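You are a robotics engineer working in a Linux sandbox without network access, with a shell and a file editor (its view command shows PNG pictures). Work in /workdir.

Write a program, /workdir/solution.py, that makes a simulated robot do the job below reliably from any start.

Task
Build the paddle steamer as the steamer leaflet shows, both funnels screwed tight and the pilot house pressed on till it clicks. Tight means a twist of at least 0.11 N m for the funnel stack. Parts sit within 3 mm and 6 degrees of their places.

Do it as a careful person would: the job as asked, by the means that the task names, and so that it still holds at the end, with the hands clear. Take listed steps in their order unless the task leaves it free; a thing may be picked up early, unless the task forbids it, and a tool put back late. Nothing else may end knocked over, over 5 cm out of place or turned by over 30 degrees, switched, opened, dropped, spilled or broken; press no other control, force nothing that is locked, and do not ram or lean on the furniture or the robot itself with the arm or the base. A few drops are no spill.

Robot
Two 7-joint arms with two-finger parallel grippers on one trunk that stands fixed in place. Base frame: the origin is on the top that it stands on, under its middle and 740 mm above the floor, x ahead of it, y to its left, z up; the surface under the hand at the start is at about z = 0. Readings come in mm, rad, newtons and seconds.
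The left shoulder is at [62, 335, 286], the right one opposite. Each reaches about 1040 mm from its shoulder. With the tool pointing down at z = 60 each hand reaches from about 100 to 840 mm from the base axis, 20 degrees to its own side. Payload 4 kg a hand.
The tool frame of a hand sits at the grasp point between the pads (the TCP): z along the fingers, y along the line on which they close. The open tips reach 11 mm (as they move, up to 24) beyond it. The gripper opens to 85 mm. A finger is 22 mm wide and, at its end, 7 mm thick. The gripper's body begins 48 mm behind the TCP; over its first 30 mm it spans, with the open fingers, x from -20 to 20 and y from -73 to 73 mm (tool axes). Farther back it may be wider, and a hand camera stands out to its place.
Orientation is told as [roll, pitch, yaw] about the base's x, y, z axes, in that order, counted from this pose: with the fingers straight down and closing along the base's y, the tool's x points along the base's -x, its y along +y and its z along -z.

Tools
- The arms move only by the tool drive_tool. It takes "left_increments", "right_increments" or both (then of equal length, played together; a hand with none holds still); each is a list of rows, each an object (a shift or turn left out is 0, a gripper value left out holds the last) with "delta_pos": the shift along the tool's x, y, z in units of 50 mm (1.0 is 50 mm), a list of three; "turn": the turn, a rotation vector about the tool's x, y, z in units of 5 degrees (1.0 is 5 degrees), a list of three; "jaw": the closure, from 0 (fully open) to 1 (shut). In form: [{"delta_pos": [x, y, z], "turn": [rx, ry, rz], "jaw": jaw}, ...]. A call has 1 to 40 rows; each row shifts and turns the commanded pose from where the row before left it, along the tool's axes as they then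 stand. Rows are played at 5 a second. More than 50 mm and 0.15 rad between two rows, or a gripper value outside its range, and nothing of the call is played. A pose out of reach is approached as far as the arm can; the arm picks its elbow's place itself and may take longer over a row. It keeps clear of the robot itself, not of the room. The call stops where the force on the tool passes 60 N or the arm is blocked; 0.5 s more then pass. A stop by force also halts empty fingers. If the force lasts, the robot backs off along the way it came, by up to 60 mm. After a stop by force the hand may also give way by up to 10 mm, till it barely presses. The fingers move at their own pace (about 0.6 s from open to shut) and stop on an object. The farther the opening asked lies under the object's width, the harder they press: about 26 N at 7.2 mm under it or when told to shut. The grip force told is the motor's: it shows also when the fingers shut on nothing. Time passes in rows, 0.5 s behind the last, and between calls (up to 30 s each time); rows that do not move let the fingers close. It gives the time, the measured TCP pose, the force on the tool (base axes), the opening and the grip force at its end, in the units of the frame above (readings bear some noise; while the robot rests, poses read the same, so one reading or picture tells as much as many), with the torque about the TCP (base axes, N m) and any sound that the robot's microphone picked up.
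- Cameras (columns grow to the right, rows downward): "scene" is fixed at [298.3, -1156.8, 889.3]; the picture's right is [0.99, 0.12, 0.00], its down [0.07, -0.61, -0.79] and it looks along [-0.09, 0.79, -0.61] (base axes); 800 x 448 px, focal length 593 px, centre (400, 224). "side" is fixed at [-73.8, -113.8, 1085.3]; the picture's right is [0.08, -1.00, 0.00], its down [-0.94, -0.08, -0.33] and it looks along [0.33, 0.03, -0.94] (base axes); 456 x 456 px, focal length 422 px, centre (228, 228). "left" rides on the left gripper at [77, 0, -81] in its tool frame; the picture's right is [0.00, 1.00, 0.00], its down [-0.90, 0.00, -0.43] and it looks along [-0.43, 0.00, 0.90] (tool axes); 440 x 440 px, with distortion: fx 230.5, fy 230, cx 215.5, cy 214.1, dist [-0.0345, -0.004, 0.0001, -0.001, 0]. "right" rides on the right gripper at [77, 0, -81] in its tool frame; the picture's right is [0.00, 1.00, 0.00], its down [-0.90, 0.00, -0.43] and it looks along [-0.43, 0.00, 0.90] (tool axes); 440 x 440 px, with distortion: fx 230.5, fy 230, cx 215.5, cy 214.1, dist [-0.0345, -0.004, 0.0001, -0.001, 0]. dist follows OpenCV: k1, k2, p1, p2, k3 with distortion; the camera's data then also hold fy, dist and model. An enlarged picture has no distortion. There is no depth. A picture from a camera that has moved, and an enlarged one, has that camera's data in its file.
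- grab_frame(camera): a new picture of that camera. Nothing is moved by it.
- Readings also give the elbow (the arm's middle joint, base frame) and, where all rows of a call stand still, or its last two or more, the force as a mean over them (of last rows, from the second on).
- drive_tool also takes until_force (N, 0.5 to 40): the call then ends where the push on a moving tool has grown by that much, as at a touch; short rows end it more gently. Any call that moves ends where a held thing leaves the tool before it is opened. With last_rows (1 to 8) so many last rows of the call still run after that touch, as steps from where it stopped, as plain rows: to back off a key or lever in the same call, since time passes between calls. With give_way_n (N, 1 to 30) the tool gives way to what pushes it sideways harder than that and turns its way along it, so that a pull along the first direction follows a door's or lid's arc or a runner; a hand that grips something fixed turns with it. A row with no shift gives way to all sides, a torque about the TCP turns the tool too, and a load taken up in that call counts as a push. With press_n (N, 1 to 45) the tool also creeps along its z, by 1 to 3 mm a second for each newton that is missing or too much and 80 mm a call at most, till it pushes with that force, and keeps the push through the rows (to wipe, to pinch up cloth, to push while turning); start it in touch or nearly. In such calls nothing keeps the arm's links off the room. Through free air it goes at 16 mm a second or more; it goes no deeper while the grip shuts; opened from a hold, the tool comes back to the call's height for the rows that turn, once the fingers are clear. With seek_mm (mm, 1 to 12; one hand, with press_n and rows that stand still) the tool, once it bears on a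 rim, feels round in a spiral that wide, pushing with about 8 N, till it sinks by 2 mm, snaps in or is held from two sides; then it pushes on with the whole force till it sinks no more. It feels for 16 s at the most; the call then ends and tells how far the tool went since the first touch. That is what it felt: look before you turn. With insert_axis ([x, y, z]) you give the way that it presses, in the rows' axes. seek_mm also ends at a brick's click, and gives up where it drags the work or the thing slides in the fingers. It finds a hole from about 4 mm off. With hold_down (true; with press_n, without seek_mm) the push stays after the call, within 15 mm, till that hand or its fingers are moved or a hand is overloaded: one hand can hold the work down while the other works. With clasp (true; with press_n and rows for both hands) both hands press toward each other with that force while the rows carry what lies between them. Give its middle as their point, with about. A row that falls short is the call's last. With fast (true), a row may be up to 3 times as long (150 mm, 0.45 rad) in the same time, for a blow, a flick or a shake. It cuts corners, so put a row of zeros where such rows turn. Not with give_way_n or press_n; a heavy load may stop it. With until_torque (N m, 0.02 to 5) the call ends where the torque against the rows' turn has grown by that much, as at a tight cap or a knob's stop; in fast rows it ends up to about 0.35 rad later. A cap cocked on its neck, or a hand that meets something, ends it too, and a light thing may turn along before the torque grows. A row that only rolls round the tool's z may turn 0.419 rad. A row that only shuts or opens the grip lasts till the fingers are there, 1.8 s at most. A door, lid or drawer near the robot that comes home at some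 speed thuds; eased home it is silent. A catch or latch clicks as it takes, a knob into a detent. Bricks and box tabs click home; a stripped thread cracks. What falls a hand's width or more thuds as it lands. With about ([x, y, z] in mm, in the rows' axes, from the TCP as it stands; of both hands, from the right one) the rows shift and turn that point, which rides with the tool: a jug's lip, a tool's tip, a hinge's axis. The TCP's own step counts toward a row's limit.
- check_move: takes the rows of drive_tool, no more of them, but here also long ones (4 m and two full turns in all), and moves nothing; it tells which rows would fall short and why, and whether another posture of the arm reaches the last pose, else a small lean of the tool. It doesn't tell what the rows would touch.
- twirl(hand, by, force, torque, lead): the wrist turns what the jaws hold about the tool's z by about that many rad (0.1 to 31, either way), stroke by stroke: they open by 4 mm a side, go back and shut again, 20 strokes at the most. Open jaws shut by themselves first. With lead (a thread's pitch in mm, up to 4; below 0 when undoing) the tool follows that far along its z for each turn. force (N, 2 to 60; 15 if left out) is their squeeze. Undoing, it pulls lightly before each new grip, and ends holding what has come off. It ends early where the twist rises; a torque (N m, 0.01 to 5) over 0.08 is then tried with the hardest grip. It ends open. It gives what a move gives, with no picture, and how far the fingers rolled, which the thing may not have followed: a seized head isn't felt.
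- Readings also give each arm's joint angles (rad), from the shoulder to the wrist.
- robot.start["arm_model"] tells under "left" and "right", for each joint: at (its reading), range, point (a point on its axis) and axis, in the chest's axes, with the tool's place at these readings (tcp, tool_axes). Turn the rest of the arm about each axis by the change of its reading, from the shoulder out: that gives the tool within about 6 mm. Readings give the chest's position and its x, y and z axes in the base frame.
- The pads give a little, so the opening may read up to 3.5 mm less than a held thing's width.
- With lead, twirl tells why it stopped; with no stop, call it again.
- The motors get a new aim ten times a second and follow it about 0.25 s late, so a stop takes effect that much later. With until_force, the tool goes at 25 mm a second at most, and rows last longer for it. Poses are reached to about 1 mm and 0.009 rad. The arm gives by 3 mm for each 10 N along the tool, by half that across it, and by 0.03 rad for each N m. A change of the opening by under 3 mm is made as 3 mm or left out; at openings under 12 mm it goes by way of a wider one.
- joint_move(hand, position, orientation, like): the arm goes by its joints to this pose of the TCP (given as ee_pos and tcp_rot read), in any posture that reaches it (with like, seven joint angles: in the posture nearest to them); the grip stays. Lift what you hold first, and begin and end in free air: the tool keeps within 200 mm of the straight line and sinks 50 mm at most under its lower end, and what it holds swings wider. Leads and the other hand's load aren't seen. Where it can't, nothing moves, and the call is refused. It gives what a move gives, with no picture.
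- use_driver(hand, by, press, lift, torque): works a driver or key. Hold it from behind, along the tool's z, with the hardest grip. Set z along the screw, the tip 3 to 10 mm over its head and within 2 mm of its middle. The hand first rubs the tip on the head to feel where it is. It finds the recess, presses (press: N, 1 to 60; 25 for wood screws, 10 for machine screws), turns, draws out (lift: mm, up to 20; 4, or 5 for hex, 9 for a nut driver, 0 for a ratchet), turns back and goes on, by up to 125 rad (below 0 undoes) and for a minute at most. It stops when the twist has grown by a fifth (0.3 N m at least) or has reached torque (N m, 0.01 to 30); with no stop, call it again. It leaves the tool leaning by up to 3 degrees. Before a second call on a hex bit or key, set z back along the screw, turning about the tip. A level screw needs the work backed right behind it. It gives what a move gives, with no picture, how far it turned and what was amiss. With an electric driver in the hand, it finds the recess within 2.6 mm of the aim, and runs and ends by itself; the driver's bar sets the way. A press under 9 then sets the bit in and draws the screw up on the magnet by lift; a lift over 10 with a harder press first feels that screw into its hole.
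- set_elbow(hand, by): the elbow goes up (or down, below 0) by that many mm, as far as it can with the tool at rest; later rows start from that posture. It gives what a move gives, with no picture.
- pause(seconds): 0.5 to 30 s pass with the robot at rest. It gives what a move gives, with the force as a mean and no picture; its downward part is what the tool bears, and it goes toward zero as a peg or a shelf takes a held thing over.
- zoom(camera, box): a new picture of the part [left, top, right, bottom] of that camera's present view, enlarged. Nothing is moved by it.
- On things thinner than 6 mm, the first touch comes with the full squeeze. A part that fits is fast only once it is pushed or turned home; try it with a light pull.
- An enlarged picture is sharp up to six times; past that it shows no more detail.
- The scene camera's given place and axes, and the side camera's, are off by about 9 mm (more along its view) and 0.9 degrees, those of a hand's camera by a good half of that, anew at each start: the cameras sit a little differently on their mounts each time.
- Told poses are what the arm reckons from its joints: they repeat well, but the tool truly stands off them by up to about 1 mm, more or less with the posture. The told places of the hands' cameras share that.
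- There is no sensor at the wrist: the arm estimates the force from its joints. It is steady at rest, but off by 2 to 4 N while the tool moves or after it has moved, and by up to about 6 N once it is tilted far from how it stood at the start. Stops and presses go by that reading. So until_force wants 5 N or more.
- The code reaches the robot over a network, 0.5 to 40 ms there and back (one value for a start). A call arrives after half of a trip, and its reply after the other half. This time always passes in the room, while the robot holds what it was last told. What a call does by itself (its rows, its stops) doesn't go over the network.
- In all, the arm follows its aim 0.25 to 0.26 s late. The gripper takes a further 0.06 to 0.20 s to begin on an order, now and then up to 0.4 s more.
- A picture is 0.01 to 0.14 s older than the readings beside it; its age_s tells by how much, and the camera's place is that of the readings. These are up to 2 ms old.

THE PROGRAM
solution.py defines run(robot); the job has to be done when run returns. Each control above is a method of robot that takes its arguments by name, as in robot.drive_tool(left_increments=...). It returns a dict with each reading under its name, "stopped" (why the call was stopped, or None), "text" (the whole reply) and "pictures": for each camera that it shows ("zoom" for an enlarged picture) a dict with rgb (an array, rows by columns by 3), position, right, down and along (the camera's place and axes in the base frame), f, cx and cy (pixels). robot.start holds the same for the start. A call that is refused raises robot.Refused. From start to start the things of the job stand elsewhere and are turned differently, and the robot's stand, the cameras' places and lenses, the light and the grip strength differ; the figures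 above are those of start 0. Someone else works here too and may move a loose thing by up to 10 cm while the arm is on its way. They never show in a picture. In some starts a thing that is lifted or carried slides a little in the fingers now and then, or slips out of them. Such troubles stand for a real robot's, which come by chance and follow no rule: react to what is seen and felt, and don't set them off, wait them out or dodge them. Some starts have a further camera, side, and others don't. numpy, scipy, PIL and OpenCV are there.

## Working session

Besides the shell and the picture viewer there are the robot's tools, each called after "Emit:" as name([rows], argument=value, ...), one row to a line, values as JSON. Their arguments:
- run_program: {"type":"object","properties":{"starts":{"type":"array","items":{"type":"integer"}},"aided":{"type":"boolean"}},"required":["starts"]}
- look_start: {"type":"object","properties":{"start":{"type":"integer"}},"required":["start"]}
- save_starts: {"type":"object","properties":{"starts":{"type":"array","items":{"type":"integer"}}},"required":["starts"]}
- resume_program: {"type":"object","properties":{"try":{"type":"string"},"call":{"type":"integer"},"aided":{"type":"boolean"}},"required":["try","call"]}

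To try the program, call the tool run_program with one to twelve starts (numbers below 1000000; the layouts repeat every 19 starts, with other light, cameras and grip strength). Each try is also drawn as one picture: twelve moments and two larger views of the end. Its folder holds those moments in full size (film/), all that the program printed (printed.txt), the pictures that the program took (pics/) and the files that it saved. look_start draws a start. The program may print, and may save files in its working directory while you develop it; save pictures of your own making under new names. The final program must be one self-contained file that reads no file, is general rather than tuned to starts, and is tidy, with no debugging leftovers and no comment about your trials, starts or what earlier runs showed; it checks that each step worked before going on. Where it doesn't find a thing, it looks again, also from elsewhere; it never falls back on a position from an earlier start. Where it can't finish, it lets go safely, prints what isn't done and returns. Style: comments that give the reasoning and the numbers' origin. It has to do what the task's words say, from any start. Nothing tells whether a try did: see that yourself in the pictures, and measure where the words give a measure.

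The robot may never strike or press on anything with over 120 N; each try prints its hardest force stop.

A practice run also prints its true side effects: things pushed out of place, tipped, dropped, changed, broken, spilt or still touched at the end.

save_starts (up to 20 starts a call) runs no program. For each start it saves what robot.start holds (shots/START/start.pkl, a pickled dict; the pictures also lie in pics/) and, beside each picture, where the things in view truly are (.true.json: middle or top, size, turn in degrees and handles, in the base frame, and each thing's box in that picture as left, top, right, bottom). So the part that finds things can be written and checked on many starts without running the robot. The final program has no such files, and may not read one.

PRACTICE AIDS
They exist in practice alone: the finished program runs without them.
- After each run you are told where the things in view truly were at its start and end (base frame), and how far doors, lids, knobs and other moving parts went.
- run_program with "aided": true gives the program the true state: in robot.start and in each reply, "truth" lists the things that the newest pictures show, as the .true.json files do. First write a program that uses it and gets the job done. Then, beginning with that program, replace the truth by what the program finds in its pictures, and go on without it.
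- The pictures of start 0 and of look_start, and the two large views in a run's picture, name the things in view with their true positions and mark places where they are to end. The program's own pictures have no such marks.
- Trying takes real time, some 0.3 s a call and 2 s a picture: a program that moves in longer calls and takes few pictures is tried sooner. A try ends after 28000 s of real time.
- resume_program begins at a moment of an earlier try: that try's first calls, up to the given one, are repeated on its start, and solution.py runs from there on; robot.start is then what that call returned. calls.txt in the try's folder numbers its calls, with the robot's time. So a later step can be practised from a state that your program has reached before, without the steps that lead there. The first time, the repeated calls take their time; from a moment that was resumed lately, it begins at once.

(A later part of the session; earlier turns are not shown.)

```bash
cd /workdir && cat src/d_vision.py src/f_world.py
```

```text
# ----------------------------------------------------------------------------------------------
# Vision. Colours tell roughly where a part lies; its edges then give its pose to tenths of a mm.
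# ----------------------------------------------------------------------------------------------

# Each camera is balanced so that the table looks like TABLE_RGB. Then every paint keeps to these ranges
# of hue (degrees), saturation and value; paints that look different in the shade have a second row.
TABLE_RGB = np.array([110, 125, 95])
PAINT_RANGES = [(TABLE, 75, 106, 0.14, 0.5, 25, 400), (BOARD, 22, 36, 0.15, 0.38, 42, 168),
                (BLUE, 180, 230, 0.17, 2, 12, 400), (RED, -10, 12.5, 0.33, 2, 25, 400), (RED, -10, 21, 0.4, 2, 14, 56),
                (WHITE, -99, 400, -1, 0.14, 135, 400), (WHITE, 34, 74, 0.08, 0.42, 35, 150),
                (WOOD, 28, 50, 0.38, 0.7, 35, 200), (WOOD, 29, 54, 0.14, 0.5, 155, 400),
                (ORANGE, 26, 40, 0.52, 2, 30, 400), (BROWN, 13, 28, 0.37, 0.8, 16, 185),
                (YELLOW, 41, 68, 0.36, 2, 100, 400), (YELLOW, 26, 50, 0.62, 2, 30, 160),
                (BLACK, -99, 400, -1, 0.12, 1, 140), (BLACK, -99, 400, -1, 0.36, 1, 42),
                (PANE, 180, 260, 0.1, 2, 1, 400), (PANE, -99, 400, -1, 2, 1, 55)]
OPPONENT = np.array([[0.33, 0.33, 0.33], [0.9, -0.9, 0], [0.45, 0.45, -0.9]], np.float32)


def paint_shares(rgb):
    """For each pixel and each paint, from 0 to 1, how well the one matches the other."""
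    hue, saturation, value = cv2.split(cv2.cvtColor(rgb.astype(np.float32), cv2.COLOR_RGB2HSV))
    hue, value = (hue + 60) % 360 - 60, np.log(value + 2)
    shares = np.zeros((PANE + 1, *hue.shape), np.float32)
    for paint, h0, h1, s0, s1, v0, v1 in PAINT_RANGES:
        inside = np.minimum.reduce([(hue - h0) / 4, (h1 - hue) / 4, (saturation - s0) / 0.04, (s1 - saturation) / 0.04,
                                    (value - np.log(v0)) / 0.15, (np.log(v1) - value) / 0.15])
        shares[paint] = np.maximum(shares[paint], np.clip(inside + 0.5, 0, 1))
    return np.moveaxis(shares, 0, -1)


def colour_balance(views):
    """The gains that give the table, the largest green thing in these views, its standard colour."""
    rgb = np.concatenate([view.rgb[::3, ::3].reshape(-1, 3) for view in views]).astype(np.float32)
    hue, saturation, value = cv2.cvtColor(rgb[None], cv2.COLOR_RGB2HSV)[0].T
    green = (hue > 62) & (hue < 160) & (saturation > 0.12) & (value > 35)
    if green.mean() < 0.03:
        raise Trouble("the table is not in view")
    gains = TABLE_RGB / np.median(rgb[green], 0)
    return TABLE_RGB / np.median(rgb[paint_shares(rgb[None] * gains)[0, :, TABLE] > 0.5], 0)


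# Measured edge points: where they are predicted, the directions across them, how far off they were found (mm),
# their weights, mm per pixel, whether the direction leads out of the outline (1) or into it (-1), and the light.
Edges = collections.namedtuple("Edges", "points directions offsets weights scale side light")


class View:
    """An enlarged picture from a hand's camera. screen: the robot, and whatever it holds."""

    def __init__(self, arm, picture, screen):
        self.arm, self.tool = arm, arm.tool
        axes = Rotation.from_matrix(np.c_[picture["right"], picture["down"], picture["along"]]).as_matrix()
        self.told = pose(picture["position"], axes)
        self.focal, self.centre = picture["f"], np.array([picture["cx"], picture["cy"]]) - 0.5
        self.rgb = picture["rgb"]
        self.size = np.array(self.rgb.shape[1::-1])
        self.screen = screen
        self.slip = np.zeros(6)  # how far the tool stands off its told pose; set by a fit

    @property
    def camera(self):
        return nudged(self.tool, self.slip) @ inverse(self.tool) @ self.told @ nudged(np.eye(4), self.arm.camera_error)

    def smooth(self):
        return cv2.GaussianBlur(self.rgb.astype(np.float32), (0, 0), 0.8)

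    def paints(self):
        """At half size. Burnt-out white is kept white."""
        return paint_shares(np.minimum(self.smooth[::2, ::2] * self.arm.balance, 255 * self.arm.balance.min()))

    def project(self, points):
        """Pixels and depths."""
        p = apply(inverse(self.camera), points)
        return p[..., :2] / np.maximum(p[..., 2:], 1) * self.focal + self.centre, p[..., 2]

    def shows(self, pixels, border=0):
        return ((pixels > border) & (pixels < self.size - 1 - border)).all(-1)

    def cells(self, pixels):
        """Rows and columns in the half-size maps."""
        cells = np.clip(pixels / 2 + 0.5, 0, (self.size - 1) // 2).astype(int)
        return cells[..., 1], cells[..., 0]

    def on_level(self, pixels, height):
        """Where the rays through the pixels reach a height."""
        camera = self.camera
        rays = (pixels - self.centre) / self.focal @ camera[:3, :2].T + camera[:3, 2]
        return camera[:3, 3] + rays * ((height - camera[2, 3]) / np.minimum(rays[..., 2], -0.1))[..., None]

    def unexplained(self, things, sought, room, level):
        """Where, at half size, the view is free down to a level and none of these things shows.
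        A board's face is background to a part."""
        grid = np.stack(np.meshgrid(*[np.arange(2.5, size, 6) for size in self.size]), -1)
        covered = (self.screen + room).hide(self.camera[:3, 3], self.on_level(grid, level))
        covered = cv2.dilate(covered.astype(np.uint8), np.ones((3, 3), np.uint8))
        covered = cv2.resize(covered, self.paints.shape[1::-1], interpolation=cv2.INTER_NEAREST)
        for thing in things:
            for colour, corners in thing.kind.shape.outlines:
                pixels, depths = self.project(apply(thing.pose, corners))
                if (colour != BOARD or sought is TRAY) and depths.min() > 20:
                    cv2.fillConvexPoly(covered, cv2.convexHull(np.round(pixels * 2).astype(np.int32)), 1, shift=2)
        return cv2.dilate(covered, np.ones((3, 3), np.uint8)) == 0

    def edges(self, shape, T, span, others):
        """Looks up to span mm to either side of the shape's predicted edges for steps in colour."""
        camera = self.camera
        eye = camera[:3, 3]
        points, tangents, outward, colours = shape.contour(apply(inverse(T), eye[None])[0])
        points, tangents = apply(T, points), tangents @ T[:3, :3].T
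        pixels, depths = self.project(points)
        along, scale = self.project(points + 0.1 * tangents)[0] - pixels, depths / self.focal
        keep = (depths > 30) & self.shows(pixels, 6) & (norm(along) * scale > 0.03)
        keep[keep] = ~(others + self.screen).near(eye, points[keep]).hide(eye, points[keep])
        if keep.sum() < 5:
            return None
        points, pixels, along, scale = points[keep], pixels[keep], unit(along[keep]), scale[keep]
        across = along[:, ::-1] * [1, -1]
        directions = np.c_[across, -(across * (pixels - self.centre)).sum(1) / self.focal] @ camera[:3, :3].T
        reach = int(max(3, span / np.median(scale)))
        steps = np.arange(-reach - 3, reach + 4)
        places = pixels[:, None] + steps[:, None] * across[:, None]
        profile = sum(cv2.remap(self.smooth, (places + k * along[:, None]).astype(np.float32), None, cv2.INTER_LINEAR,
                                borderMode=cv2.BORDER_REPLICATE) for k in (-2, 0, 2)) @ OPPONENT.T / 3
        slope = norm(profile[:, 3:-1] - profile[:, 1:-3])
        peaks = (slope[:, 1:-1] >= slope[:, 2:]) & (slope[:, 1:-1] > slope[:, :-2])
        # An edge of the outline is trusted more if the part's own paint ends there.
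        paint = self.paints[(*self.cells(places), colours[keep, None])]
        side = np.sign((outward[keep] @ T[:3, :3].T * directions).sum(1))
        trust, steps = np.maximum((paint[:, :-6] - paint[:, 6:]) * side[:, None], 0), steps[3:-3]
        nearness = np.exp(-0.5 * (steps / (0.6 * reach)) ** 2)
        best = (np.minimum(slope[:, 1:-1], 25) * peaks * nearness * (0.5 + trust)).argmax(1)
        rows = np.arange(len(points))
        before, peak, after = (slope[rows, best + k] for k in range(3))
        offsets = steps[best] + 0.5 * (before - after) / np.minimum(before - 2 * peak + after, -1e-6)
        # The grain makes steps of up to 2 levels; soft shadows make more where it is brighter.
        found, light = peaks[rows, best], profile[:, reach:reach + 7, 0].max(1)
        weights = np.clip((peak - 2 - light / 70) / (3 + light / 20), 0, 1) * found
        weights *= 0.3 + trust[rows, best] if span > 1.5 else 1
        return Edges(points, directions, offsets * scale * found, weights, scale, side, light)


def belief(T, shift, turn, axes=np.eye(3)):
    """A pose known beforehand, to so many mm along and so many rad about the axes."""
    rows = np.kron(np.eye(2), axes.T) / np.r_[shift * np.ones(3), turn * np.ones(3)][:, None]
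    return T, rows.T @ rows


def fit(shape, T, views, span, others, prior=None, ground=None, calibrate=False):
    """Moves a pose till the shape's edges lie on those in the views (Gauss-Newton), searching span mm wide at
    first and less as it settles. Told tool poses are off by about 0.4 mm (1.5 between the arms), so all but the
    last may give by that much: the result is then in step with the hand as it stands. With ground, it is to
    touch those solids; with calibrate, the camera's mount is fitted too.
    Gives the pose and the share of the predicted edges that were found within about a pixel or 0.4 mm;
    those missing in deep shadow count for little."""
    if not views:
        return T, 0.0
    arm = views[-1].arm
    slack = {id(view.tool): [0.4, 0.0007] if view.arm is arm else [1.5, 0.002] for view in reversed(views)}
    stations, loose = list(slack), np.repeat(list(slack.values()), 3)
    slips, share = np.zeros((len(stations), 6)), 0.0
    loose[:6] *= 1 if calibrate else 1e-3
    stiffness = 1 / np.r_[[30] * 3, [0.5] * 3, np.repeat([5, 0.01], 3) * (1 if calibrate else 1e-5), loose] ** 2
    for _ in range(40):
        normal = np.diag(stiffness)
        pull = -stiffness * np.r_[np.zeros(6), arm.camera_error * calibrate, slips.ravel()]
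        if prior:
            normal[:6, :6] += prior[1]
            pull[:6] += prior[1] @ difference(prior[0], T)
        corners = apply(T, shape.corners)
        hits, moves, floor = [], [], corners[:, 2].min()
        if ground:
            gaps = ground.clearance(corners[::3], reach=25)
            row, gap = np.r_[Z, np.cross(corners[::3][gaps.argmin()] - T[:3, 3], Z)], gaps.min()
            row = row / np.hypot(1, max(gap, 0) / 4)  # it may lie on something unknown, but never in something
            normal[:6, :6] += np.outer(row, row)
            pull[:6] -= row * gap * row[2]
        for view in views:
            station = stations.index(id(view.tool))
            view.slip = slips[station]
            found, camera = view.edges(shape, T, span, others), view.camera
            view.slip = np.zeros(6)
            if found is None:
                continue
            points, directions, offsets, weights, scale, side, light = found
            hit = np.clip(1.5 - np.abs(offsets) / np.maximum(scale, 0.4), 0, 1) * (weights > 0.2)
            hits.append([hit.sum(), np.maximum(hit, np.clip(light / 20 - 0.5, 0.25, 1)).sum()])
            rows = np.zeros((len(points), len(pull)))
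            rows[:, :6] = np.c_[directions, np.cross(points - T[:3, 3], directions)]
            rows[:, 6:12] = -np.c_[directions @ camera[:3, :3], np.cross(points - camera[:3, 3], directions) @ camera[:3, :3]]
            rows[:, 12 + 6 * station:][:, :6] = -np.c_[directions, np.cross(points - view.tool[:3, 3], directions)]
            # Neighbouring points err alike, so a view counts as 24 points at most. Edges at a thing's foot
            # count less, as they run into its shadow.
            width = np.maximum(span / 3, 0.5 * scale)
            weights = weights / (1 + (offsets / width) ** 2) / (0.1 ** 2 + (0.4 * scale) ** 2)
            weights *= min(1, 24 / len(points)) * np.where((points[:, 2] < floor + 1.5) & (floor < 20), 0.3, 1)
            moves.append(rows)
            # Blur and glare make a whole outline look a little too large or small, which must not pass for
            # a change of distance: as much of the offsets as such a swelling explains is taken out.
            give = weights * side / (weights @ side ** 2 + 1 / (0.08 ** 2 + (0.25 * scale.mean()) ** 2))
            weighted = (rows - np.outer(side, give @ rows)).T * weights
            normal += weighted @ rows
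            pull += weighted @ offsets
        if not hits:
            return T, 0.0
        step = np.linalg.solve(normal, pull).reshape(-1, 6)
        T, slips, share = nudged(T, step[0]), slips + step[2:], np.divide(*np.sum(hits, 0))
        arm.camera_error = arm.camera_error + step[1] * calibrate
        moved = np.abs(np.concatenate(moves) @ step.ravel()).mean()
        if span < 1 and moved < 0.02:
            break
        if span >= 1 and moved < span / 25:
            span *= 0.6
    return T, share


def paint_match(shape, poses, views, masks, count=110):
    """For each pose the area (mm2, summed over the views) whose paint matches, less the area that doesn't
    (the table or a board in its place counts fully against)."""
    score, cumulated = np.zeros(len(poses)), np.cumsum(shape.areas)
    picked = np.searchsorted(cumulated, (np.arange(count) * 0.618034 % 1) * cumulated[-1])
    for view, mask in zip(views, masks):
        pixels, depths = view.project(apply(poses, shape.middle[None]))
        rows = np.flatnonzero(view.shows(pixels[:, 0], -shape.radius * view.focal / np.maximum(depths[:, 0], 50)[:, None]))
        pixels, depths = view.project(apply(poses[rows], shape.points[picked]))
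        eyes = np.einsum("nij,ni->nj", poses[rows, :3, :3], view.camera[:3, 3] - poses[rows, :3, 3])
        facing = np.maximum((unit(eyes[:, None] - shape.points[picked]) * shape.normals[picked]).sum(-1), 0)
        cells = view.cells(pixels)
        area = facing * view.shows(pixels) * mask[cells] * cumulated[-1] / count
        match = view.paints[(*cells, shape.colours[picked])]
        against = 0.4 + 0.6 * np.maximum(view.paints[(*cells, TABLE)], view.paints[(*cells, BOARD)])
        score[rows] += (area * (match - (1 - match) * against)).sum(1)
    return score


def paint_seen(shape, T, views, others):
    """By paint, the area of a shape that is in plain sight in the views, and how much of that matches."""
    points, normals = apply(T, shape.points + 0.3 * shape.normals), shape.normals @ T[:3, :3].T
    seen, matched = np.zeros((2, PANE + 1))
    for view in views:
        eye, (pixels, depths) = view.camera[:3, 3], view.project(points)
        area = shape.areas * np.maximum((unit(eye - points) * normals).sum(1), 0) * view.shows(pixels) * (depths > 20)
        facing = points[area > 0]
        area[area > 0] *= ~(others + view.screen + shape.core.at(T)).near(eye, facing).hide(eye, facing)
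        seen += np.bincount(shape.colours, area, PANE + 1)
        matched += np.bincount(shape.colours, area * view.paints[(*view.cells(pixels), shape.colours)], PANE + 1)
    return seen, matched


def guesses(kind, views, masks, rng, count=4000):
    """Random resting poses, each with one spot of the kind's main colour on a pixel of that colour."""
    shape, found = kind.shape, []
    lit = [np.argwhere(mask & (view.paints[..., kind.colour] > 0.6))[:, ::-1] * 2.0 for view, mask in zip(views, masks)]
    total = sum(map(len, lit))
    rests = np.array([swing(up, Z) for ups in kind.rests for up in ups])
    floors = (rests @ shape.corners.T)[:, 2].min(1)
    for view, pixels in zip(views, lit):
        n = count * len(pixels) // max(total, 1)
        rest = rng.integers(len(rests), size=n) * (rng.random(n) < 0.8)
        axes = rot(Z, rng.uniform(0, 2 * np.pi, n)) @ rests[rest]
        # It lies on the table, a board or a board's rails, or now and then on something higher.
        height = np.where(rng.random(n) < 0.9, rng.choice(LEVELS, n, p=[0.24, 0.48, 0.24, 0.04]), rng.uniform(0, 100, n)) - floors[rest]
        weights = shape.areas * (shape.colours == kind.colour)
        spots = rng.choice(len(weights), (n, 3), p=weights / weights.sum())
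        spots = spots[np.arange(n), (shape.normals[spots] * axes[:, None, 2]).sum(-1).argmax(1)]  # facing up
        spots = np.einsum("nij,nj->ni", axes, shape.points[spots])
        if n:
            found.append(pose(view.on_level(rng.choice(pixels, n), height + spots[:, 2]) - spots, axes))
    return np.concatenate(found) if found else np.zeros((0, 4, 4))


def climb(shape, poses, judge, rng, rounds=9):
    """Improves the best poses by random small changes; gives a few that differ from each other."""
    scores, middle = judge(poses), pose(shape.middle)
    for k in range(rounds + 1):
        order, kept = np.argsort(-scores)[:400], []
        marks = apply(poses[order], shape.middle + np.array([X, -X, Z]) * shape.radius / 2)
        while len(order) and len(kept) < max(5, 40 * 0.75 ** k):
            kept.append(order[0])
            apart = norm(marks - marks[0]).max(1) > 0.3 * shape.radius
            order, marks = order[apart], marks[apart]
        poses, scores = poses[kept], scores[kept]
        if k == rounds:
            return poses[scores > 0.3 * max(scores[0], 0)]
        size = 0.22 * shape.radius * 0.8 ** k * rng.uniform(0.2, 1, (len(poses), 36, 1))
        steps = rng.normal(size=(len(poses), 36, 6)) * size * np.r_[1, 1, 0.5, np.array([0.7, 0.7, 1.5]) / shape.radius]
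        parents = np.repeat(poses, 36, 0)
        children = nudged(parents @ middle, steps.reshape(-1, 6)) @ inverse(middle)
        poses, scores = np.concatenate([poses, children]), np.concatenate([scores, judge(children)])

# ----------------------------------------------------------------------------------------------
# The world: the room round the table, and where the things on it lie.
# ----------------------------------------------------------------------------------------------

FAR = 3000
# The trunk between the arms: its foot, the plate on that, and the pole that leans back from it.
TRUNK = (block([-47, -47, 0], [47, 47, 85], True) + block([-115, -31, 78], [76, 31, 114])
         + rod(80 * Z, np.array([-200, 0, 800.0]), 38))


def room_solids(left, right, back, leaflets=()):
    """The table, a wall on the left and at the back, the saw table on the right (200 mm high with its
    boxes, more at its mitre gauge) and leaflets that lean back by 27 degrees."""
    solids = (TRUNK + block([-FAR, -FAR, -FAR], [FAR, FAR, 0]) + block([-FAR, left, 0], [FAR, FAR, FAR])
              + block([back, -FAR, 0], [FAR, FAR, FAR]) + block([-FAR, -FAR, 0], [FAR, right, 200])
              + block([-FAR, -FAR, 0], [120, right - 30, 250]))
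    for foot, half in leaflets:
        solids += block([0, -half, 0], [200, half, 300]).at(foot @ pose(axes=rot(Y, rad(27))))
    return solids


# Till the room has been seen: keep high above the table, and within what any stand of the robot leaves free.
UNSEEN_ROOM = room_solids(545, -440, 660, [(pose([440, 0, 0]), FAR)])


def measure_room(views):
    """The room, from a plan of the table top that is put together from the views."""
    cell = 2.0
    xs, ys = np.arange(130, 580, cell), np.arange(-800, 900, cell)
    ground = np.stack(np.meshgrid(xs, ys, [0], indexing="ij"), -1)[:, :, 0]
    plan = np.zeros((3, len(xs), len(ys)))
    for view in views:
        pixels, _ = view.project(ground)
        shows, paints = view.shows(pixels), view.paints[view.cells(pixels)]
        plan += np.array([paints[..., TABLE], paints[..., [WHITE, WOOD]].max(-1), np.ones(shows.shape)]) * shows
    green, paper = plan[:2] / np.maximum(plan[2], 1)
    strips = ys[ndimage.median_filter(green[xs < 430].mean(0), 7) > 0.35]
    if len(strips) * cell < 150:
        raise Trouble("the table's edges were not seen")
    # A leaflet's foot is a line 420 mm long, nearly along y, with paper behind it and none in front.
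    step = ndimage.correlate1d(paper, np.r_[-np.ones(3), 0, np.ones(3)] / 3, axis=0)
    step *= np.outer(xs > 380, (ys > strips.min()) & (ys < strips.max()))
    slopes = np.linspace(-0.08, 0.08, 21)
    lines = np.array([ndimage.uniform_filter1d(
        cv2.warpAffine(step, np.array([[1, 0, 0], [-slope, 1, slope * len(ys) / 2]]), step.shape[::-1]),
        int(420 / cell), axis=1, mode="constant") for slope in slopes])
    leaflets = []
    while lines.max() > 0.3:
        k, i, j = np.unravel_index(lines.argmax(), lines.shape)
        foot = [xs[i] + slopes[k] * (j - len(ys) / 2) * cell, ys[j], 0]
        leaflets.append((pose(foot, rot(Z, -slopes[k])), 235))
        lines[:, :, np.abs(ys - ys[j]) < 380] = 0
    back = max([foot[0, 3] + 190 for foot, _ in leaflets], default=600)
    return room_solids(strips.max() - 3, strips.min() - 3, back, leaflets)


class Thing:
    """A part or a board, and where it was last seen."""

    def __init__(self, kind, T):
        self.kind, self.pose = kind, T
        self.seat = None  # its pose in the hull's frame, once it is built in
        self.lost = False  # it is no longer where it was last seen
        self.fast = False  # it is screwed tight or has clicked

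    @property
    def middle(self):
        return apply(self.pose, self.kind.shape.middle[None])[0]

    @property
    def corners(self):
        return apply(self.pose, self.kind.shape.corners)

    @property
    def solids(self):
        return self.kind.shape.solids.at(self.pose)


def solids_of(things):
    return sum((thing.solids for thing in things), Solids())


def showing(views, shape, T):
    """The views that have some of the shape in them."""
    return [view for view in views if view.shows(view.project(apply(T, shape.corners[::7]))[0], 6).mean() > 0.12]


def tidied(kind, T):
    """Of the poses that can't be told from T, the one whose z, and then whose x, points up most."""
    if kind.round:
        T = T @ pose(axes=rot(Z, np.arctan2(T[2, 1], T[2, 0]) * (abs(T[2, 2]) < 0.99)))
    same = T @ kind.same
    return same[(same[:, 2, 2] + 0.3 * same[:, 2, 0].round(1)).argmax()]


def nearest(kind, T, other):
    """Of the poses that can't be told from T, the one that is turned least from another pose."""
    same = T @ kind.same
    T = same[norm(difference(same, other)[:, 3:]).argmin()]
    return T @ pose(axes=rot(Z, difference(other, T)[3:] @ T[:3, 2] * kind.round))


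def on_table(T):
    """An upright pose, levelled and set on the table."""
    return pose(T[:3, 3] * [1, 1, 0], swing(T[:3, 2], Z) @ T[:3, :3])


def rest_of(kind, T):
    """The nearest way of resting: its quarter turns from upright, and T tipped onto it if that is near."""
    axes, middle = tidied(kind, T)[:3, :3], pose(kind.shape.middle)
    rank, up = max(((rank, axes @ up) for rank, ups in enumerate(kind.rests) for up in ups), key=lambda r: r[1][2])
    turn = swing(up, Z) if degrees_between(up, Z) < 25 else np.eye(3)
    return rank, pose((T @ middle)[:3, 3], turn @ T[:3, :3]) @ inverse(middle)


# A fit's merit is its share of edges found plus half its share of paint that matches. A true pose gets
# 1.1 to 1.5 from close by and less from afar; a wrong pose on the right part gets up to 0.85.
Sighting = collections.namedtuple("Sighting", "merit pose")
UNSEEN, POSSIBLE, LIKELY, SURE = Sighting(0.0, None), 0.78, 0.92, 1.08


def better(*sightings):
    return max(sightings, key=lambda sighting: sighting.merit)


def sighting(kind, T, share, views, others):
    """How well a fitted pose is borne out. Short of a perfect outline, its main paint and any red have to
    show in their places; a narrow band or a flag blurs into what is behind it, so little is asked of those."""
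    seen, matched = paint_seen(kind.shape, T, views, others)
    wrong = any(seen[paint] > 0.04 * seen.sum() and matched[paint] < least * seen[paint]
                for paint, least in ((kind.colour, 0.25), (RED, 0.1)))
    if seen.sum() < 0.02 * kind.shape.areas.sum() or (share < 0.9 and wrong):
        return UNSEEN
    merit = share + 0.5 * matched.sum() / seen.sum()
    return Sighting(merit, T) if merit > POSSIBLE else UNSEEN


def settle(kind, starts, views, others, room, span):
    """Fits a thing at rest from each of the starting poses, and gives the best sighting.
    Most things lie flat on the table, a board or its rails, so that fit is preferred to a free one."""
    shape, ground = kind.shape, room + others

    def sightings(start, span):
        near, (rank, level) = showing(views, shape, start), rest_of(kind, start)
        corners = apply(level, shape.corners)
        # What is under its middle, give or take a little, bears it.
        under = corners.mean(0) * [1, 1, 0] + (LEVELS - 1)[:, None, None] * Z + QUARTERS[:, 0] * shape.radius / 8
        drop = corners[:, 2].min() - LEVELS[ground.clearance(under).min(1) < 0].max(initial=0) * bool(kind.pinches)
        flat, grounded = shifted(level, -drop * Z), abs(drop) < 10 or not kind.pinches
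        # From above, a block looks much the same either way up; it is far more often upright.
        odds = (1.02, 1, 0.95)[rank]
        if near and grounded:
            prior = belief(flat, [20, 20, 0.7], [0.003, 0.003, 0.4])
            merit, T = sighting(kind, *fit(shape, flat, near, span, others, prior), near, others)
            yield Sighting(merit * odds * 1.02, T)
        if near and kind.pinches:
            T, share = fit(shape, start, near, span, others, belief(level, 10, [0.03, 0.03, 0.3]), ground)
            # A small part can't stand at a slight lean.
            if not (grounded and rank == 0 and shape.radius < 45 and abs(T[2, 2]) > np.cos(rad(8)) and kind is not WHEEL):
                merit, T = sighting(kind, T, share, near, others)
                yield Sighting(merit * odds, T)

    # Where the views can't tell two starts apart, the first one stands.
    best = better(UNSEEN, *(Sighting(merit * (0.985 if k else 1), T) for k, start in enumerate(starts)
                            for merit, T in sightings(start, span)))
    if 0 < best.merit < 1.4 and shape.radius < 45:  # edges lie close on a small part, and may have been mixed up
        best = better(best, *(found for start in shifted(best.pose, 1.5 * QUARTERS[:, 0]) for found in sightings(start, 2)))
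    return best


def plausible(kind, T, views, others):
    """A part that is mostly hidden, shows none of its red or hangs in the air could be fitted to much else."""
    shape, corners = kind.shape, apply(T, kind.shape.corners)
    seen, matched = paint_seen(shape, T, views, others)
    return (seen.sum() > 0.45 * paint_seen(shape, T, views, Solids())[0].sum()
            and (matched[RED] > 0.005 * seen.sum() or RED not in shape.colours)
            and (corners[:, 2].min() < LEVELS[-1] or others.clearance(corners).min() < 8))


def find(kind, views, known, room, rng):
    """Looks through the views for a thing of this kind that is none of the known ones."""
    shape, others, best = kind.shape, solids_of(known), UNSEEN

    def judge(poses):
        # Nothing reaches into the table or a wall, and few things lie higher than a board's rails.
        floor = (poses[:, 2, :3] @ shape.corners[::5].T).min(1) + poses[:, 2, 3]
        odd = np.maximum(-floor - 1, 0) / 10 + np.clip(floor - 17, 0, 10) / 100
        odd += 10 * (room.clearance(apply(poses, shape.middle[None])[:, 0]) < 1)
        return paint_match(shape, poses, views, masks) - odd * shape.areas.sum() / 4

    # First only against the table; then also against the foot of the leaflets, whose print can mislead;
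    # last also in front of the known things.
    for level, things in ((3, known), (45, known), (3, [thing for thing in known if thing.kind is kind])):
        masks = [view.unexplained(things, kind, room, level) for view in views]
        poses = guesses(kind, views, masks, rng)
        for T in climb(shape, poses, judge, rng)[:3] if len(poses) else ():
            starts = [tidied(kind, T @ turn) for turn in kind.alike]
            found = settle(kind, starts, views, others, room, 2 + shape.radius / 20)
            if found.merit * 0.985 > best.merit and (not kind.pinches or plausible(kind, found.pose, views, others)):
                best = found
        if best.merit > SURE:
            break
    return best


# Large things are looked for first, so that their colours can't pass for a small one's.
KIT = [HULL, SALOON, DECK, BERTH, ROOF, WHEEL, TRAY, TRAY, HOUSE, FUNNEL, FUNNEL, BARREL, BARREL, FLAGSTAFF]
```

```bash
cd /workdir && cat src/e_arm.py src/g_plan.py
```

```text
# ----------------------------------------------------------------------------------------------
# The robot: kinematics, the room that it takes up, and its moves.
# ----------------------------------------------------------------------------------------------

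TOOL_DOWN = np.diag([-1.0, 1.0, -1.0])  # the tool's axes at roll = pitch = yaw = 0
CAMERA_MOUNT = pose([77, 0, -81], np.c_[Y, unit(np.array([-0.9, 0, -0.43])), unit(np.array([-0.43, 0, 0.9]))])
FULL_OPEN = 85.0
SWIVELS = rad([0, -20, 20, -42, 42, -68, 68])  # the elbow's places to choose from; 0 is straight up
ELBOW_UP = np.array([0, 0.3, 0, 1.5, 0, 1.0, 0])
PARKED = np.array([0, -0.5, 0, 1.1, 0, 1.5, 0])  # folded up above its own foot, out of the other's way
LIMIT_MARGIN = 0.09  # rad kept from every joint's end


class Trouble(Exception):
    """A step did not go as planned; the caller looks again and tries anew."""


class NoWay(Trouble):
    """The arm can't get where it is wanted."""


def closure(gap):
    return float(np.clip(1 - gap / FULL_OPEN, 0, 1))


def tip_reach(gap):
    """How far the finger tips stand beyond the TCP: they swing on 57 mm links, from 11 mm (open) to 24."""
    return 24 - 57.15 + np.sqrt(57.15 ** 2 - (np.asarray(gap) / 2 - 5.3) ** 2)


def finger_balls(gap):
    """Rows (x, y, z, radius) in the tool frame. A pad is 22 x 37 mm and 7 thick at its end, 13 farther up."""
    tip, rows = tip_reach(gap), []
    for side in (-1, 1):
        for x in (-11, 0, 11):
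            rows += [(x, side * (gap / 2 + y), tip, 0) for y in (0, 7)]
            rows += [(x, side * (gap / 2 + y), tip - z, 0) for y in (0, 13) for z in (7, 17, 27, 36)]
        rows += [(x, side * (gap / 2 + 3.5), tip - 3.5, 3.5) for x in (-5.5, 5.5)]
        rows += [(x, side * (gap / 2 + 6.5), tip - z, 6.5) for x in (-4.5, 4.5) for z in (12, 22, 32)]
        knuckle, elbow = np.array([side * (gap / 2 + 16), tip - 49]), np.array([side * (48 + gap / 8), -62 - gap / 8])
        rows += [(x, *(knuckle + (elbow - knuckle) * t), 14) for x in (-5, 5) for t in (0, 0.5, 1)]
    return np.array(rows, float)


# Palm, gripper body and wrist, plug box, camera with its bracket, and the wrist's housing.
BODY_BALLS = np.array([(x, y, -54.5, 6.5) for x in (-13.5, 0, 13.5) for y in (-13, 0, 13)]
                      + [(0, y, -73, 20) for y in (-20, 0, 20)] + [(0, 0, z, 40) for z in (-112, -140, -175, -210, -250)]
                      + [(-40, 0, -88, 22), (-40, 0, -104, 22), (81, 0, -95, 24), (50, 0, -110, 15),
                         (58, 22, -165, 32), (58, -22, -165, 32)], float)
LINK_RADII = np.array([52, 52, 52, 60, 70, 55, 48, 45, 48, 58.0])  # five balls on each of upper arm and forearm


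def hand_balls(gap):
    return np.vstack([finger_balls(gap), BODY_BALLS])


def hand_screen(gap, play=3.0):
    """The hand as its own camera sees it. The two fingers may stand off to one side together, by up to 2.5 mm."""
    tip = tip_reach(gap)
    screen = block([-23, -42, -100], [23, 42, -46])
    for side in (-1, 1):
        for x, inner, outer, z0, z1 in ((12, -play, 17, -38, 0.7), (20, -4, 34, -62, -36), (20, -30, 36, -90, -56)):
            ys = sorted([side * max(gap / 2 + inner, min(gap / 2 - play, 8)), side * (gap / 2 + outer)])
            screen += block([-x, ys[0], tip + z0], [x, ys[1], tip + z1])
    return screen


class Arm:
    """One arm: its model from robot.start, its latest readings and its camera's calibration."""

    def __init__(self, start, name):
        self.name = name
        model = start["arm_model"][name]
        points = np.vstack([model["point"], model["tcp"]])
        axes, tool = unit(np.array(model["axis"])), np.array(model["tool_axes"]).T
        for i in reversed(range(7)):  # turn the model back to all joints at zero: the arm stands straight up
            back = rot(axes[i], -model["at"][i])
            points[i + 1:] = (points[i + 1:] - points[i]) @ back.T + points[i]
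            axes[i + 1:], tool = axes[i + 1:] @ back.T, back @ tool
        self.points, self.axes, self.tool_axes = points + start["chest position"], np.round(axes), np.round(tool)
        self.low, self.high = np.array(model["range"]).T
        self.shoulder = np.array([*self.points[0, :2], self.points[1, 2]])
        self.side = np.sign(self.shoulder[1])
        self.roll_sign = self.axes[6] @ self.tool_axes[:, 2]  # how the last joint turns the tool about its z
        self.foot = rod(self.shoulder * [1, 1, 0], self.shoulder, 50)
        self.column = self.foot + rod(self.shoulder - 70 * Z, self.shoulder + 50 * Z, 72)
        self.camera_error, self.balance = np.zeros(6), np.ones(3)
        self.held = self.grip = self.width = None  # the thing in the hand, its pose in the tool frame, its width there
        lens = start["pictures"][name]
        self.focal, self.centre, self.picture_size = lens["f"], np.array([lens["cx"], lens["cy"]]), len(lens["rgb"])
        self.read(start)
        self.aim = self.tool  # the commanded pose; rows count from it, and the tool scatters round it by 0.3 mm

    def read(self, reply):
        if self.name + "_ee_pos" in reply:
            turn = Rotation.from_euler("xyz", reply[self.name + "_tcp_rot"]).as_matrix()
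            self.tool = pose(reply[self.name + "_ee_pos"], turn @ TOOL_DOWN)
            self.joints = np.array(reply[self.name + "_joint angles"], float)
            self.gap = float(np.clip(reply[self.name + "_finger_gap"], 0, FULL_OPEN))
            self.squeeze = float(reply[self.name + "_finger_force"])
            self.moment = np.array(reply[self.name + "_moment"], float)

    def forward(self, q):
        """A point on each joint, the joints' axes and the tool's pose."""
        turn, points, axes = np.eye(3), [np.broadcast_to(self.points[0], q.shape[:-1] + (3,))], []
        for i in range(7):
            turn = turn @ rot(self.axes[i], q[..., i])
            axes.append(turn @ self.axes[i])
            points.append(points[-1] + turn @ (self.points[i + 1] - self.points[i]))
        return np.stack(points[:7], -2), np.stack(axes, -2), pose(points[7], turn @ self.tool_axes)

    def solve(self, tool, swivel):
        """Joint angles in closed form, leaving out the links' few mm of side offset. NaN: out of reach."""
        upper, fore, hand = np.diff(self.points[[1, 3, 5, 7], 2])
        line = tool[..., :3, 3] - hand * tool[..., :3, 2] - self.shoulder
        length, line = norm(line), unit(line)
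        bend = np.arccos(np.clip((length ** 2 - upper ** 2 - fore ** 2) / (2 * upper * fore), -1, 1))
        lift = np.arctan2(fore * np.sin(bend), upper + fore * np.cos(bend))[..., None]
        aside = unit(np.cross(Z, line))
        out = np.cos(swivel)[..., None] * np.cross(line, aside) + np.sin(swivel)[..., None] * aside
        z, y = line * np.cos(lift) + out * np.sin(lift), np.cross(out, line)
        shoulder = np.stack([np.cross(y, z), y, z], -1)
        wrist = np.swapaxes(shoulder @ rot(Y, bend), -1, -2) @ tool[..., :3, :3] @ self.tool_axes.T
        signs = self.axes.sum(1)

        def angles(m, joints):  # z-y-z angles; of the two solutions the one whose first joint is turned less
            t = np.stack([np.arctan2(m[..., 1, 2], m[..., 0, 2]), np.arccos(np.clip(m[..., 2, 2], -1, 1)),
                          np.arctan2(m[..., 2, 1], -m[..., 2, 0])], -1)
            flip = np.abs(t[..., :1]) > np.where(t[..., 1:2] > 0.6, 2.4, np.pi / 2)
            return np.where(flip, wrap(t * [1, -1, 1] + [np.pi, 0, np.pi]), t) * signs[joints]

        bend = np.where(bend > 0.25, bend, np.nan) + 0 * swivel
        return np.concatenate([angles(shoulder, slice(0, 3)), bend[..., None], angles(wrist, slice(4, 7))], -1)

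    def follow(self, q, tool, steps=5):
        """The posture near q that puts the tool at a pose (damped least squares)."""
        for _ in range(steps):
            points, axes, now = self.forward(q)
            rows = np.concatenate([np.cross(axes, now[..., None, :3, 3] - points) / 300, axes], -1)
            error = difference(tool, now) / [300, 300, 300, 1, 1, 1]
            normal = np.swapaxes(rows, -1, -2) @ rows + 1e-4 * np.eye(6)
            q = q + np.clip((rows @ np.linalg.solve(normal, error[..., None]))[..., 0], -0.4, 0.4)
        return q

    def slack(self, q):
        return np.minimum(q - self.low, self.high - q).min(-1)

    def link_balls(self, points):
        t = np.linspace(0.2, 1, 5)[:, None]
        return np.concatenate([points[..., [a], :] * (1 - t) + points[..., [b], :] * t for a, b in ((1, 3), (3, 5))], -2)

    def links(self, q):
        p = self.forward(q)[0]
        return self.column + rod(p[1], p[3] + 60 * unit(p[3] - p[1]), 72) + rod(p[3], p[5] + 55 * unit(p[5] - p[3]), 62)

    def body(self, q):
        """The whole arm, as an obstacle for the other one."""
        p, _, tool = self.forward(q)
        return (self.links(q) + rod(p[5], tool[:3, 3] - 130 * tool[:3, 2], 52)
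                + (block([-58, -55, -200], [102, 55, -72]) + block([-22, -75, -90], [22, 75, 24])).at(tool))

    @property
    def balls(self):
        """The hand with what it holds."""
        load = apply(self.grip, self.held.kind.shape.corners[::5]) if self.held else np.zeros((0, 3))
        return np.vstack([hand_balls(self.gap), np.c_[load, np.zeros(len(load))]])

    def hand_clearance(self, tool, balls, solids):
        return (solids + self.column).clearance(apply(tool, balls[:, :3]), balls[:, 3]).min(-1)

    def link_clearance(self, q, solids):
        """Clearance of upper arm and forearm from the solids, and of the hand from its own upper arm."""
        points, _, tool = self.forward(q)
        links = self.link_balls(points)
        own = norm(apply(tool, BODY_BALLS[:, :3])[..., None, :] - links[..., None, :5, :])
        own = (own - BODY_BALLS[:, 3:] - LINK_RADII[:5]).min((-1, -2))
        return np.minimum(solids.clearance(links, LINK_RADII).min(-1), own)

    def postures(self, strokes, solids, start=None):
        """For each stroke (tool poses along a short straight move) the best posture at its first pose, and
        a cost that counts joint travel, swivel and nearness to limits; infinite where there is none."""
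        start = self.joints if start is None else start
        q = self.solve(strokes[:, None], SWIVELS[:, None])
        with np.errstate(invalid="ignore"):
            slack = self.slack(q).min(-1)
            good = (slack > LIMIT_MARGIN) & (np.abs(q - q[:, :, :1]).max((-1, -2)) < 1.0)
        cost = np.full(good.shape, np.inf)
        if good.any():
            room = self.link_clearance(q[good], solids).min(-1)
            travel = np.abs(q[:, :, 0] - np.reshape(start, (-1, 1, 7)))[good].max(-1)
            straight_wrist = np.maximum(0.35 - np.abs(q[good][..., 5]).min(-1), 0)
            cost[good] = np.where(room > 15, 0.25 * travel + 0.3 * np.abs(SWIVELS * good)[good] + 3 * straight_wrist
                                  + 3 * np.maximum(0.3 - slack[good], 0) + (40 - np.minimum(room, 40)) / 50, np.inf)
        best, rows = cost.argmin(1), np.arange(len(strokes))
        return q[rows, best, 0], cost[rows, best]

    def route(self, goal, solids, rng):
        """Postures to pass, with straight lines in joint space between them, or None."""
        balls = self.balls

        def clearance(q):
            return np.minimum(self.link_clearance(q, solids), self.hand_clearance(self.forward(q)[2], balls, solids))

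        ends = np.array([self.joints, goal])
        end_room, known = clearance(ends), {}

        def free(a, b):
            if (a.tobytes(), b.tobytes()) not in known:
                q = np.linspace(a, b, int(np.abs(a - b).max() / 0.035) + 3)
                # Ask for 25 mm, but less close to an end that has less itself.
                wanted = np.minimum(25, (end_room - 2 + 40 * np.abs(q[:, None] - ends).max(-1)).min(-1))
                known[a.tobytes(), b.tobytes()] = bool((clearance(q) > wanted).all())
            return known[a.tobytes(), b.tobytes()]

        def stops(q, count):
            """The tool drawn up or back, the arm folded, and some postures at random on the way to that."""
            tool = self.forward(q)[2]
            back = [shifted(tool, way) for way in (60 * Z, 150 * Z, -90 * tool[:3, 2], [-80, 0, 200])]
            heading = np.arctan2(*(tool[:3, 3] - self.shoulder)[1::-1]) * self.axes[0, 2]
            folded = np.array([[turn, -0.2, 0, 1.75, 0, 1.3, q[6]] for turn in (heading, 0)] + [[*PARKED[:6], q[6]]])
            chance = q + (folded[1] - q) * rng.uniform(0.1, 1, (count, 1)) + rng.normal(0, 0.2, (count, 7))
            found = [*self.follow(np.tile(q, (4, 1)), np.array(back), 8), *folded, *chance]
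            return [[]] + [[stop] for stop in found if self.slack(stop) > LIMIT_MARGIN]

        for count in (0, 15):
            pairs = itertools.product(stops(self.joints, count), stops(goal, count))
            routes = [[self.joints, *a, *b, goal] for a, b in pairs]
            for route in sorted(routes, key=lambda r: (np.abs(np.diff(r, axis=0)).max(1) + 0.3).sum()):
                legs = list(zip(route, route[1:]))
                if all(free(a, b) for a, b in legs[::2] + legs[1::2]):
                    return route[1:]
        return None


class Robot:
    """The robot's controls, with poses in the base frame."""

    def __init__(self, robot):
        self.robot = robot
        self.arms = [Arm(robot.start, name) for name in ("left", "right")]
        self.clicked = False  # a catch has been heard to take

    def other(self, arm):
        return self.arms[arm is self.arms[0]]

    def call(self, arm, control, **arguments):
        try:
            reply = getattr(self.robot, control)(**arguments)
        except self.robot.Refused as refusal:
            raise NoWay(f"{control} was refused: {refusal}") from None
        arm.read(reply)
        self.clicked |= any(sound in str(reply.get("heard")) for sound in ("click", "snap"))
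        if reply["stopped"] or norm(arm.aim[:3, 3] - arm.tool[:3, 3]) > 2.5:
            arm.aim = arm.tool
        if arm.held and arm.gap < max(arm.width - 6, 1):
            thing, arm.held = arm.held, None
            thing.pose, thing.lost = arm.tool @ arm.grip, True
            raise Trouble(f"the {thing.kind.name} slipped out of the fingers")
        return reply

    def swing_to(self, arm, goal):
        """Along a straight line in joint space. Long lines go in parts, so that joint_move, which keeps
        the tool near a straight line in space, has no cause to take another way. A line that it
        refuses is tried in shorter parts."""
        last = 20
        for _ in range(24):
            q = np.linspace(arm.joints, goal, 21)
            path = arm.forward(q)[2][:, :3, 3]
            while last > 2 and (norm(path[:last + 1] - np.linspace(path[0], path[last], last + 1)).max() > 110
                                or path[:last + 1, 2].min() < min(path[0, 2], path[last, 2]) - 30):
                last -= 2
            tool = arm.forward(q[last])[2]
            angles = Rotation.from_matrix(tool[:3, :3] @ TOOL_DOWN).as_euler("xyz")
            try:
                reply = self.call(arm, "joint_move", hand=arm.name, position=tool[:3, 3].tolist(),
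                                  orientation=angles.tolist(), like=q[last].tolist())
            except NoWay:
                if last < 2:
                    raise
                last = 2 * last // 3
                continue
            if reply["stopped"] or norm(arm.tool[:3, 3] - tool[:3, 3]) > 6:
                raise Trouble(f"the {arm.name} arm was stopped on its way: {reply['stopped']}")
            arm.aim = tool
            if last == 20:
                return
            last = 20
        raise NoWay(f"the {arm.name} arm got stuck on its way")

    def rows(self, arm, rows, **options):
        return self.call(arm, "drive_tool", **{arm.name + "_increments": rows}, **options)

    def drive(self, arm, *tools, step=20.0, gap=None, **options):
        """Straight through the given tool poses, by step mm a row. Tells whether it was stopped."""
        path = [arm.aim]
        for tool in tools:
            start, change = path[-1], difference(tool, path[-1])
            count = int(max(norm(change[:3]) / step, norm(change[3:]) / 0.1)) + 1
            path += [nudged(start, change * (k + 1) / count) for k in range(count)]
        rows = [{"delta_pos": (move[:3, 3] / 50).tolist(),
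                 "turn": (Rotation.from_matrix(move[:3, :3]).as_rotvec(degrees=True) / 5).tolist()}
                for move in inverse(path[:-1]) @ path[1:]]
        if gap is not None:
            rows[0]["jaw"] = closure(gap)
        for first in range(0, len(rows), 40):
            arm.aim = path[min(first + 40, len(rows))]
            if self.rows(arm, rows[first:first + 40], **options)["stopped"]:
                return True
        return False

    def jaws(self, arm, gap):
        self.rows(arm, [{"jaw": closure(gap)}])

# ----------------------------------------------------------------------------------------------
# Planning: how to hold a part so that the hand has room both where it lies and where it goes.
# The hand comes down on a part, and puts it down, along a vertical stroke.
# ----------------------------------------------------------------------------------------------

Plan = collections.namedtuple("Plan", "cost arm thing tool width goal")
MARGINS = (8.0, 5.5, 3.5, 2.0)  # how far each open pad may stand off the part
LEAST_ROOM = 1.5  # round the fingers, in a plan; as it is carried out, that much may be used up
HEADROOM = 28.0  # over the tallest thing, for all moves across the table


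@functools.cache
def grips(kind, lying):
    """Every way to hold a kind: tool poses in the part's frame, the widths held, and costs for holds
    that cover little of the part or lie far from its middle."""
    found = []
    for pinch in (pinch for pinch in kind.pinches if lying or not pinch.lying):
        tip, balls = tip_reach(pinch.width), hand_balls(pinch.width)
        tools = pose(pinch.aims[:, None, None], pinch.tools[:, None]) @ pose(np.outer([-1.5, 0, 1, 3.5, 6, 9] - tip, Z))
        tools = tools.reshape(-1, 4, 4)
        places = apply(inverse(tools), pinch.places)
        inside = np.minimum(11 - np.abs(places[..., 0]), 18.5 - np.abs(places[..., 2] - (tip - 18.5)))
        touch = np.clip(inside / 4, 0, 1)  # a place near the pad's rim is soon lost
        cover = touch.sum(1) / touch.sum(1).max()
        lever = norm(touch @ pinch.places / (touch.sum(1)[:, None] + 1e-9) - kind.shape.middle * Z)
        keep = cover >= pinch.least
        keep[keep] = kind.shape.solids.clearance(apply(tools[keep], balls[:, :3]), balls[:, 3], 1).min(1) > -0.6
        found.append((tools[keep], np.full(keep.sum(), pinch.width), 0.35 / cover[keep] + lever[keep] / 25))
    return [np.concatenate(column) for column in zip(*found)]


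def tilt(tools):
    return degrees_between(tools[..., :3, 2], -Z)


def risen(tools, balls, top):
    """The tool poses lifted till all the balls have headroom over a height."""
    lowest = (apply(tools, balls[:, :3])[..., 2] - balls[:, 3]).min(-1)
    return shifted(tools, np.maximum(top + HEADROOM - lowest, 0)[..., None] * Z)


def room_round(tools, gap, solids):
    """The hand's least clearance on its way down to these poses. All but the fingers wants 3 mm more."""
    balls = hand_balls(gap)
    points = apply(tools, balls[:, :3])[..., None, :, :] + np.outer([0, 14, 35], Z)[:, None]
    return solids.clearance(points, balls[:, 3] + 3 * (balls[:, 3] > 6.5), 6).min((-1, -2))


def opening(tools, width, solids, least=0.0):
    """For each tool pose the best gap for the open jaws, and a cost for being cramped."""
    shut = room_round(tools, width, solids)
    costs = np.full((len(MARGINS), len(tools)), np.inf)
    for cost, margin in zip(costs, MARGINS):
        todo = (shut > least) & (costs.min(0) > 2 / margin)
        room = np.minimum(shut[todo], room_round(tools[todo], min(width + 2 * margin, FULL_OPEN), solids))
        cost[todo] = np.where(room > least, 2 / margin + 2 / np.maximum(room, 1) - 0.33, np.inf)
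    margins = np.where(costs.min(0) < np.inf, np.array(MARGINS)[costs.argmin(0)], min(MARGINS))
    return np.minimum(width + 2 * margins, FULL_OPEN), costs.min(0)


def stroke_costs(arm, tools, widths, solids, top, least=0.0, start=None):
    """What strokes down to these tool poses cost the arm and the hand; infinite where they can't be made."""
    high = risen(tools, hand_balls(FULL_OPEN), top + 30)
    q, costs = arm.postures(np.stack([high, nudged(tools, difference(high, tools) / 2), tools], 1), solids, start)
    costs[arm.hand_clearance(high, hand_balls(40), solids) < 8] = np.inf
    for width in np.unique(widths):
        rows = (widths == width) & (costs < np.inf)
        costs[rows] += opening(tools[rows], width, solids + arm.column, least)[1]
    return q, costs


def slant_cost(tools):
    """For a leaning tool, and for a camera that sees the finger tips at a flat angle."""
    sight = tools[..., :3, :3] @ (22 * Z - CAMERA_MOUNT[:3, 3])
    return (tilt(tools) / 35) ** 2 + np.maximum(degrees_between(sight, -Z) - 45, 0) / 60


def best_plan(arm, thing, goals, goal_costs, solids, top, most_tilt, rng):
    """The cheapest way for this arm to bring a thing to one of the goal poses, or None. The tool may
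    lean by most_tilt degrees: the first where it takes the thing, the second where it puts it."""
    tools, widths, costs = grips(thing.kind, rest_of(thing.kind, thing.pose)[0] > 0)
    picks = thing.pose @ tools
    # Pads that don't close level would have to get under the part.
    keep = (tilt(picks) < most_tilt[0]) & (np.abs(picks[:, 2, 1]) < 0.45)
    tools, widths, picks = tools[keep], widths[keep], picks[keep]
    costs = costs[keep] + slant_cost(picks) + 3 * np.abs(picks[:, 2, 1]) + norm(thing.middle - arm.shoulder) / 150
    puts = goals[:, None] @ tools
    put_costs = goal_costs[:, None] + slant_cost(puts) + 3 * np.abs(puts[..., 2, 1])
    put_costs[(tilt(puts) > most_tilt[1]) | (np.abs(puts[..., 2, 1]) > 0.52)] = np.inf
    useful = put_costs.min(0) < np.inf
    q = np.zeros((len(tools), 7))
    q[useful], pick_costs = stroke_costs(arm, picks[useful], widths[useful], solids, top, LEAST_ROOM)
    costs[useful] += pick_costs
    totals, best = (put_costs + costs).ravel(), None
    order = np.argsort(totals + rng.uniform(0, 0.3, len(totals)))[:min(np.isfinite(totals).sum(), 12000)]
    for first in range(0, len(order), 500):
        chunk = order[first:first + 500]
        if best and (best.cost < totals[chunk[0]] + 1 or first >= 3000):
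            break
        goal, grip = np.unravel_index(chunk, put_costs.shape)
        cost = totals[chunk] + stroke_costs(arm, puts[goal, grip], widths[grip], solids, top, LEAST_ROOM, q[grip])[1]
        k = cost.argmin()
        if cost[k] < (best.cost if best else np.inf):
            best = Plan(cost[k], arm, thing, tools[grip[k]], widths[grip[k]], goals[goal[k]])
    return best


def free_places(thing, ups, things, room, arms):
    """Poses in which a thing would rest, with one of these directions up, on a flat and roomy spot of the
    table or a board; and their costs."""
    kind, others = thing.kind, [other for other in things if other is not thing]
    ground = room + solids_of(others) + arms[0].column + arms[1].column
    spots = np.array(list(itertools.product(np.arange(140, 460, 20), np.arange(-560, 680, 20), (0, 9))), float)
    patch = np.concatenate([ANY_TURN[:, 0] * share * (kind.shape.radius + 4) for share in (0.1, 0.4, 0.7, 1)])
    spots = spots[(ground.clearance(spots[:, None] + patch + 3 * Z, reach=3).min(1) > 2)
                  & (ground.clearance(spots[:, None] + patch - Z, reach=3).max(1) < 0)]
    space = ground.clearance(spots + 100 * Z, reach=100) + solids_of(
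        other for other in others if other.kind is not TRAY).clearance(spots, kind.shape.radius, 80)
    costs = (180 - space) / 40 + norm(spots - thing.middle) / 300
    chosen = []
    while len(chosen) < 6 and costs.min(initial=np.inf) < np.inf:
        chosen.append((spots[costs.argmin()], costs.min()))
        costs[norm(spots - chosen[-1][0]) < 70] = np.inf
    goals = []
    for axes in [turn @ swing(up, Z) for up in ups for turn in ANY_TURN[::2]]:
        foot = np.r_[(axes @ kind.shape.middle)[:2], (kind.shape.corners @ axes[2]).min()]
        goals += [(pose(spot - foot, axes), cost) for spot, cost in chosen]
    if not goals:
        raise Trouble(f"there is no free place for the {kind.name}")
    return map(np.array, zip(*goals))
```

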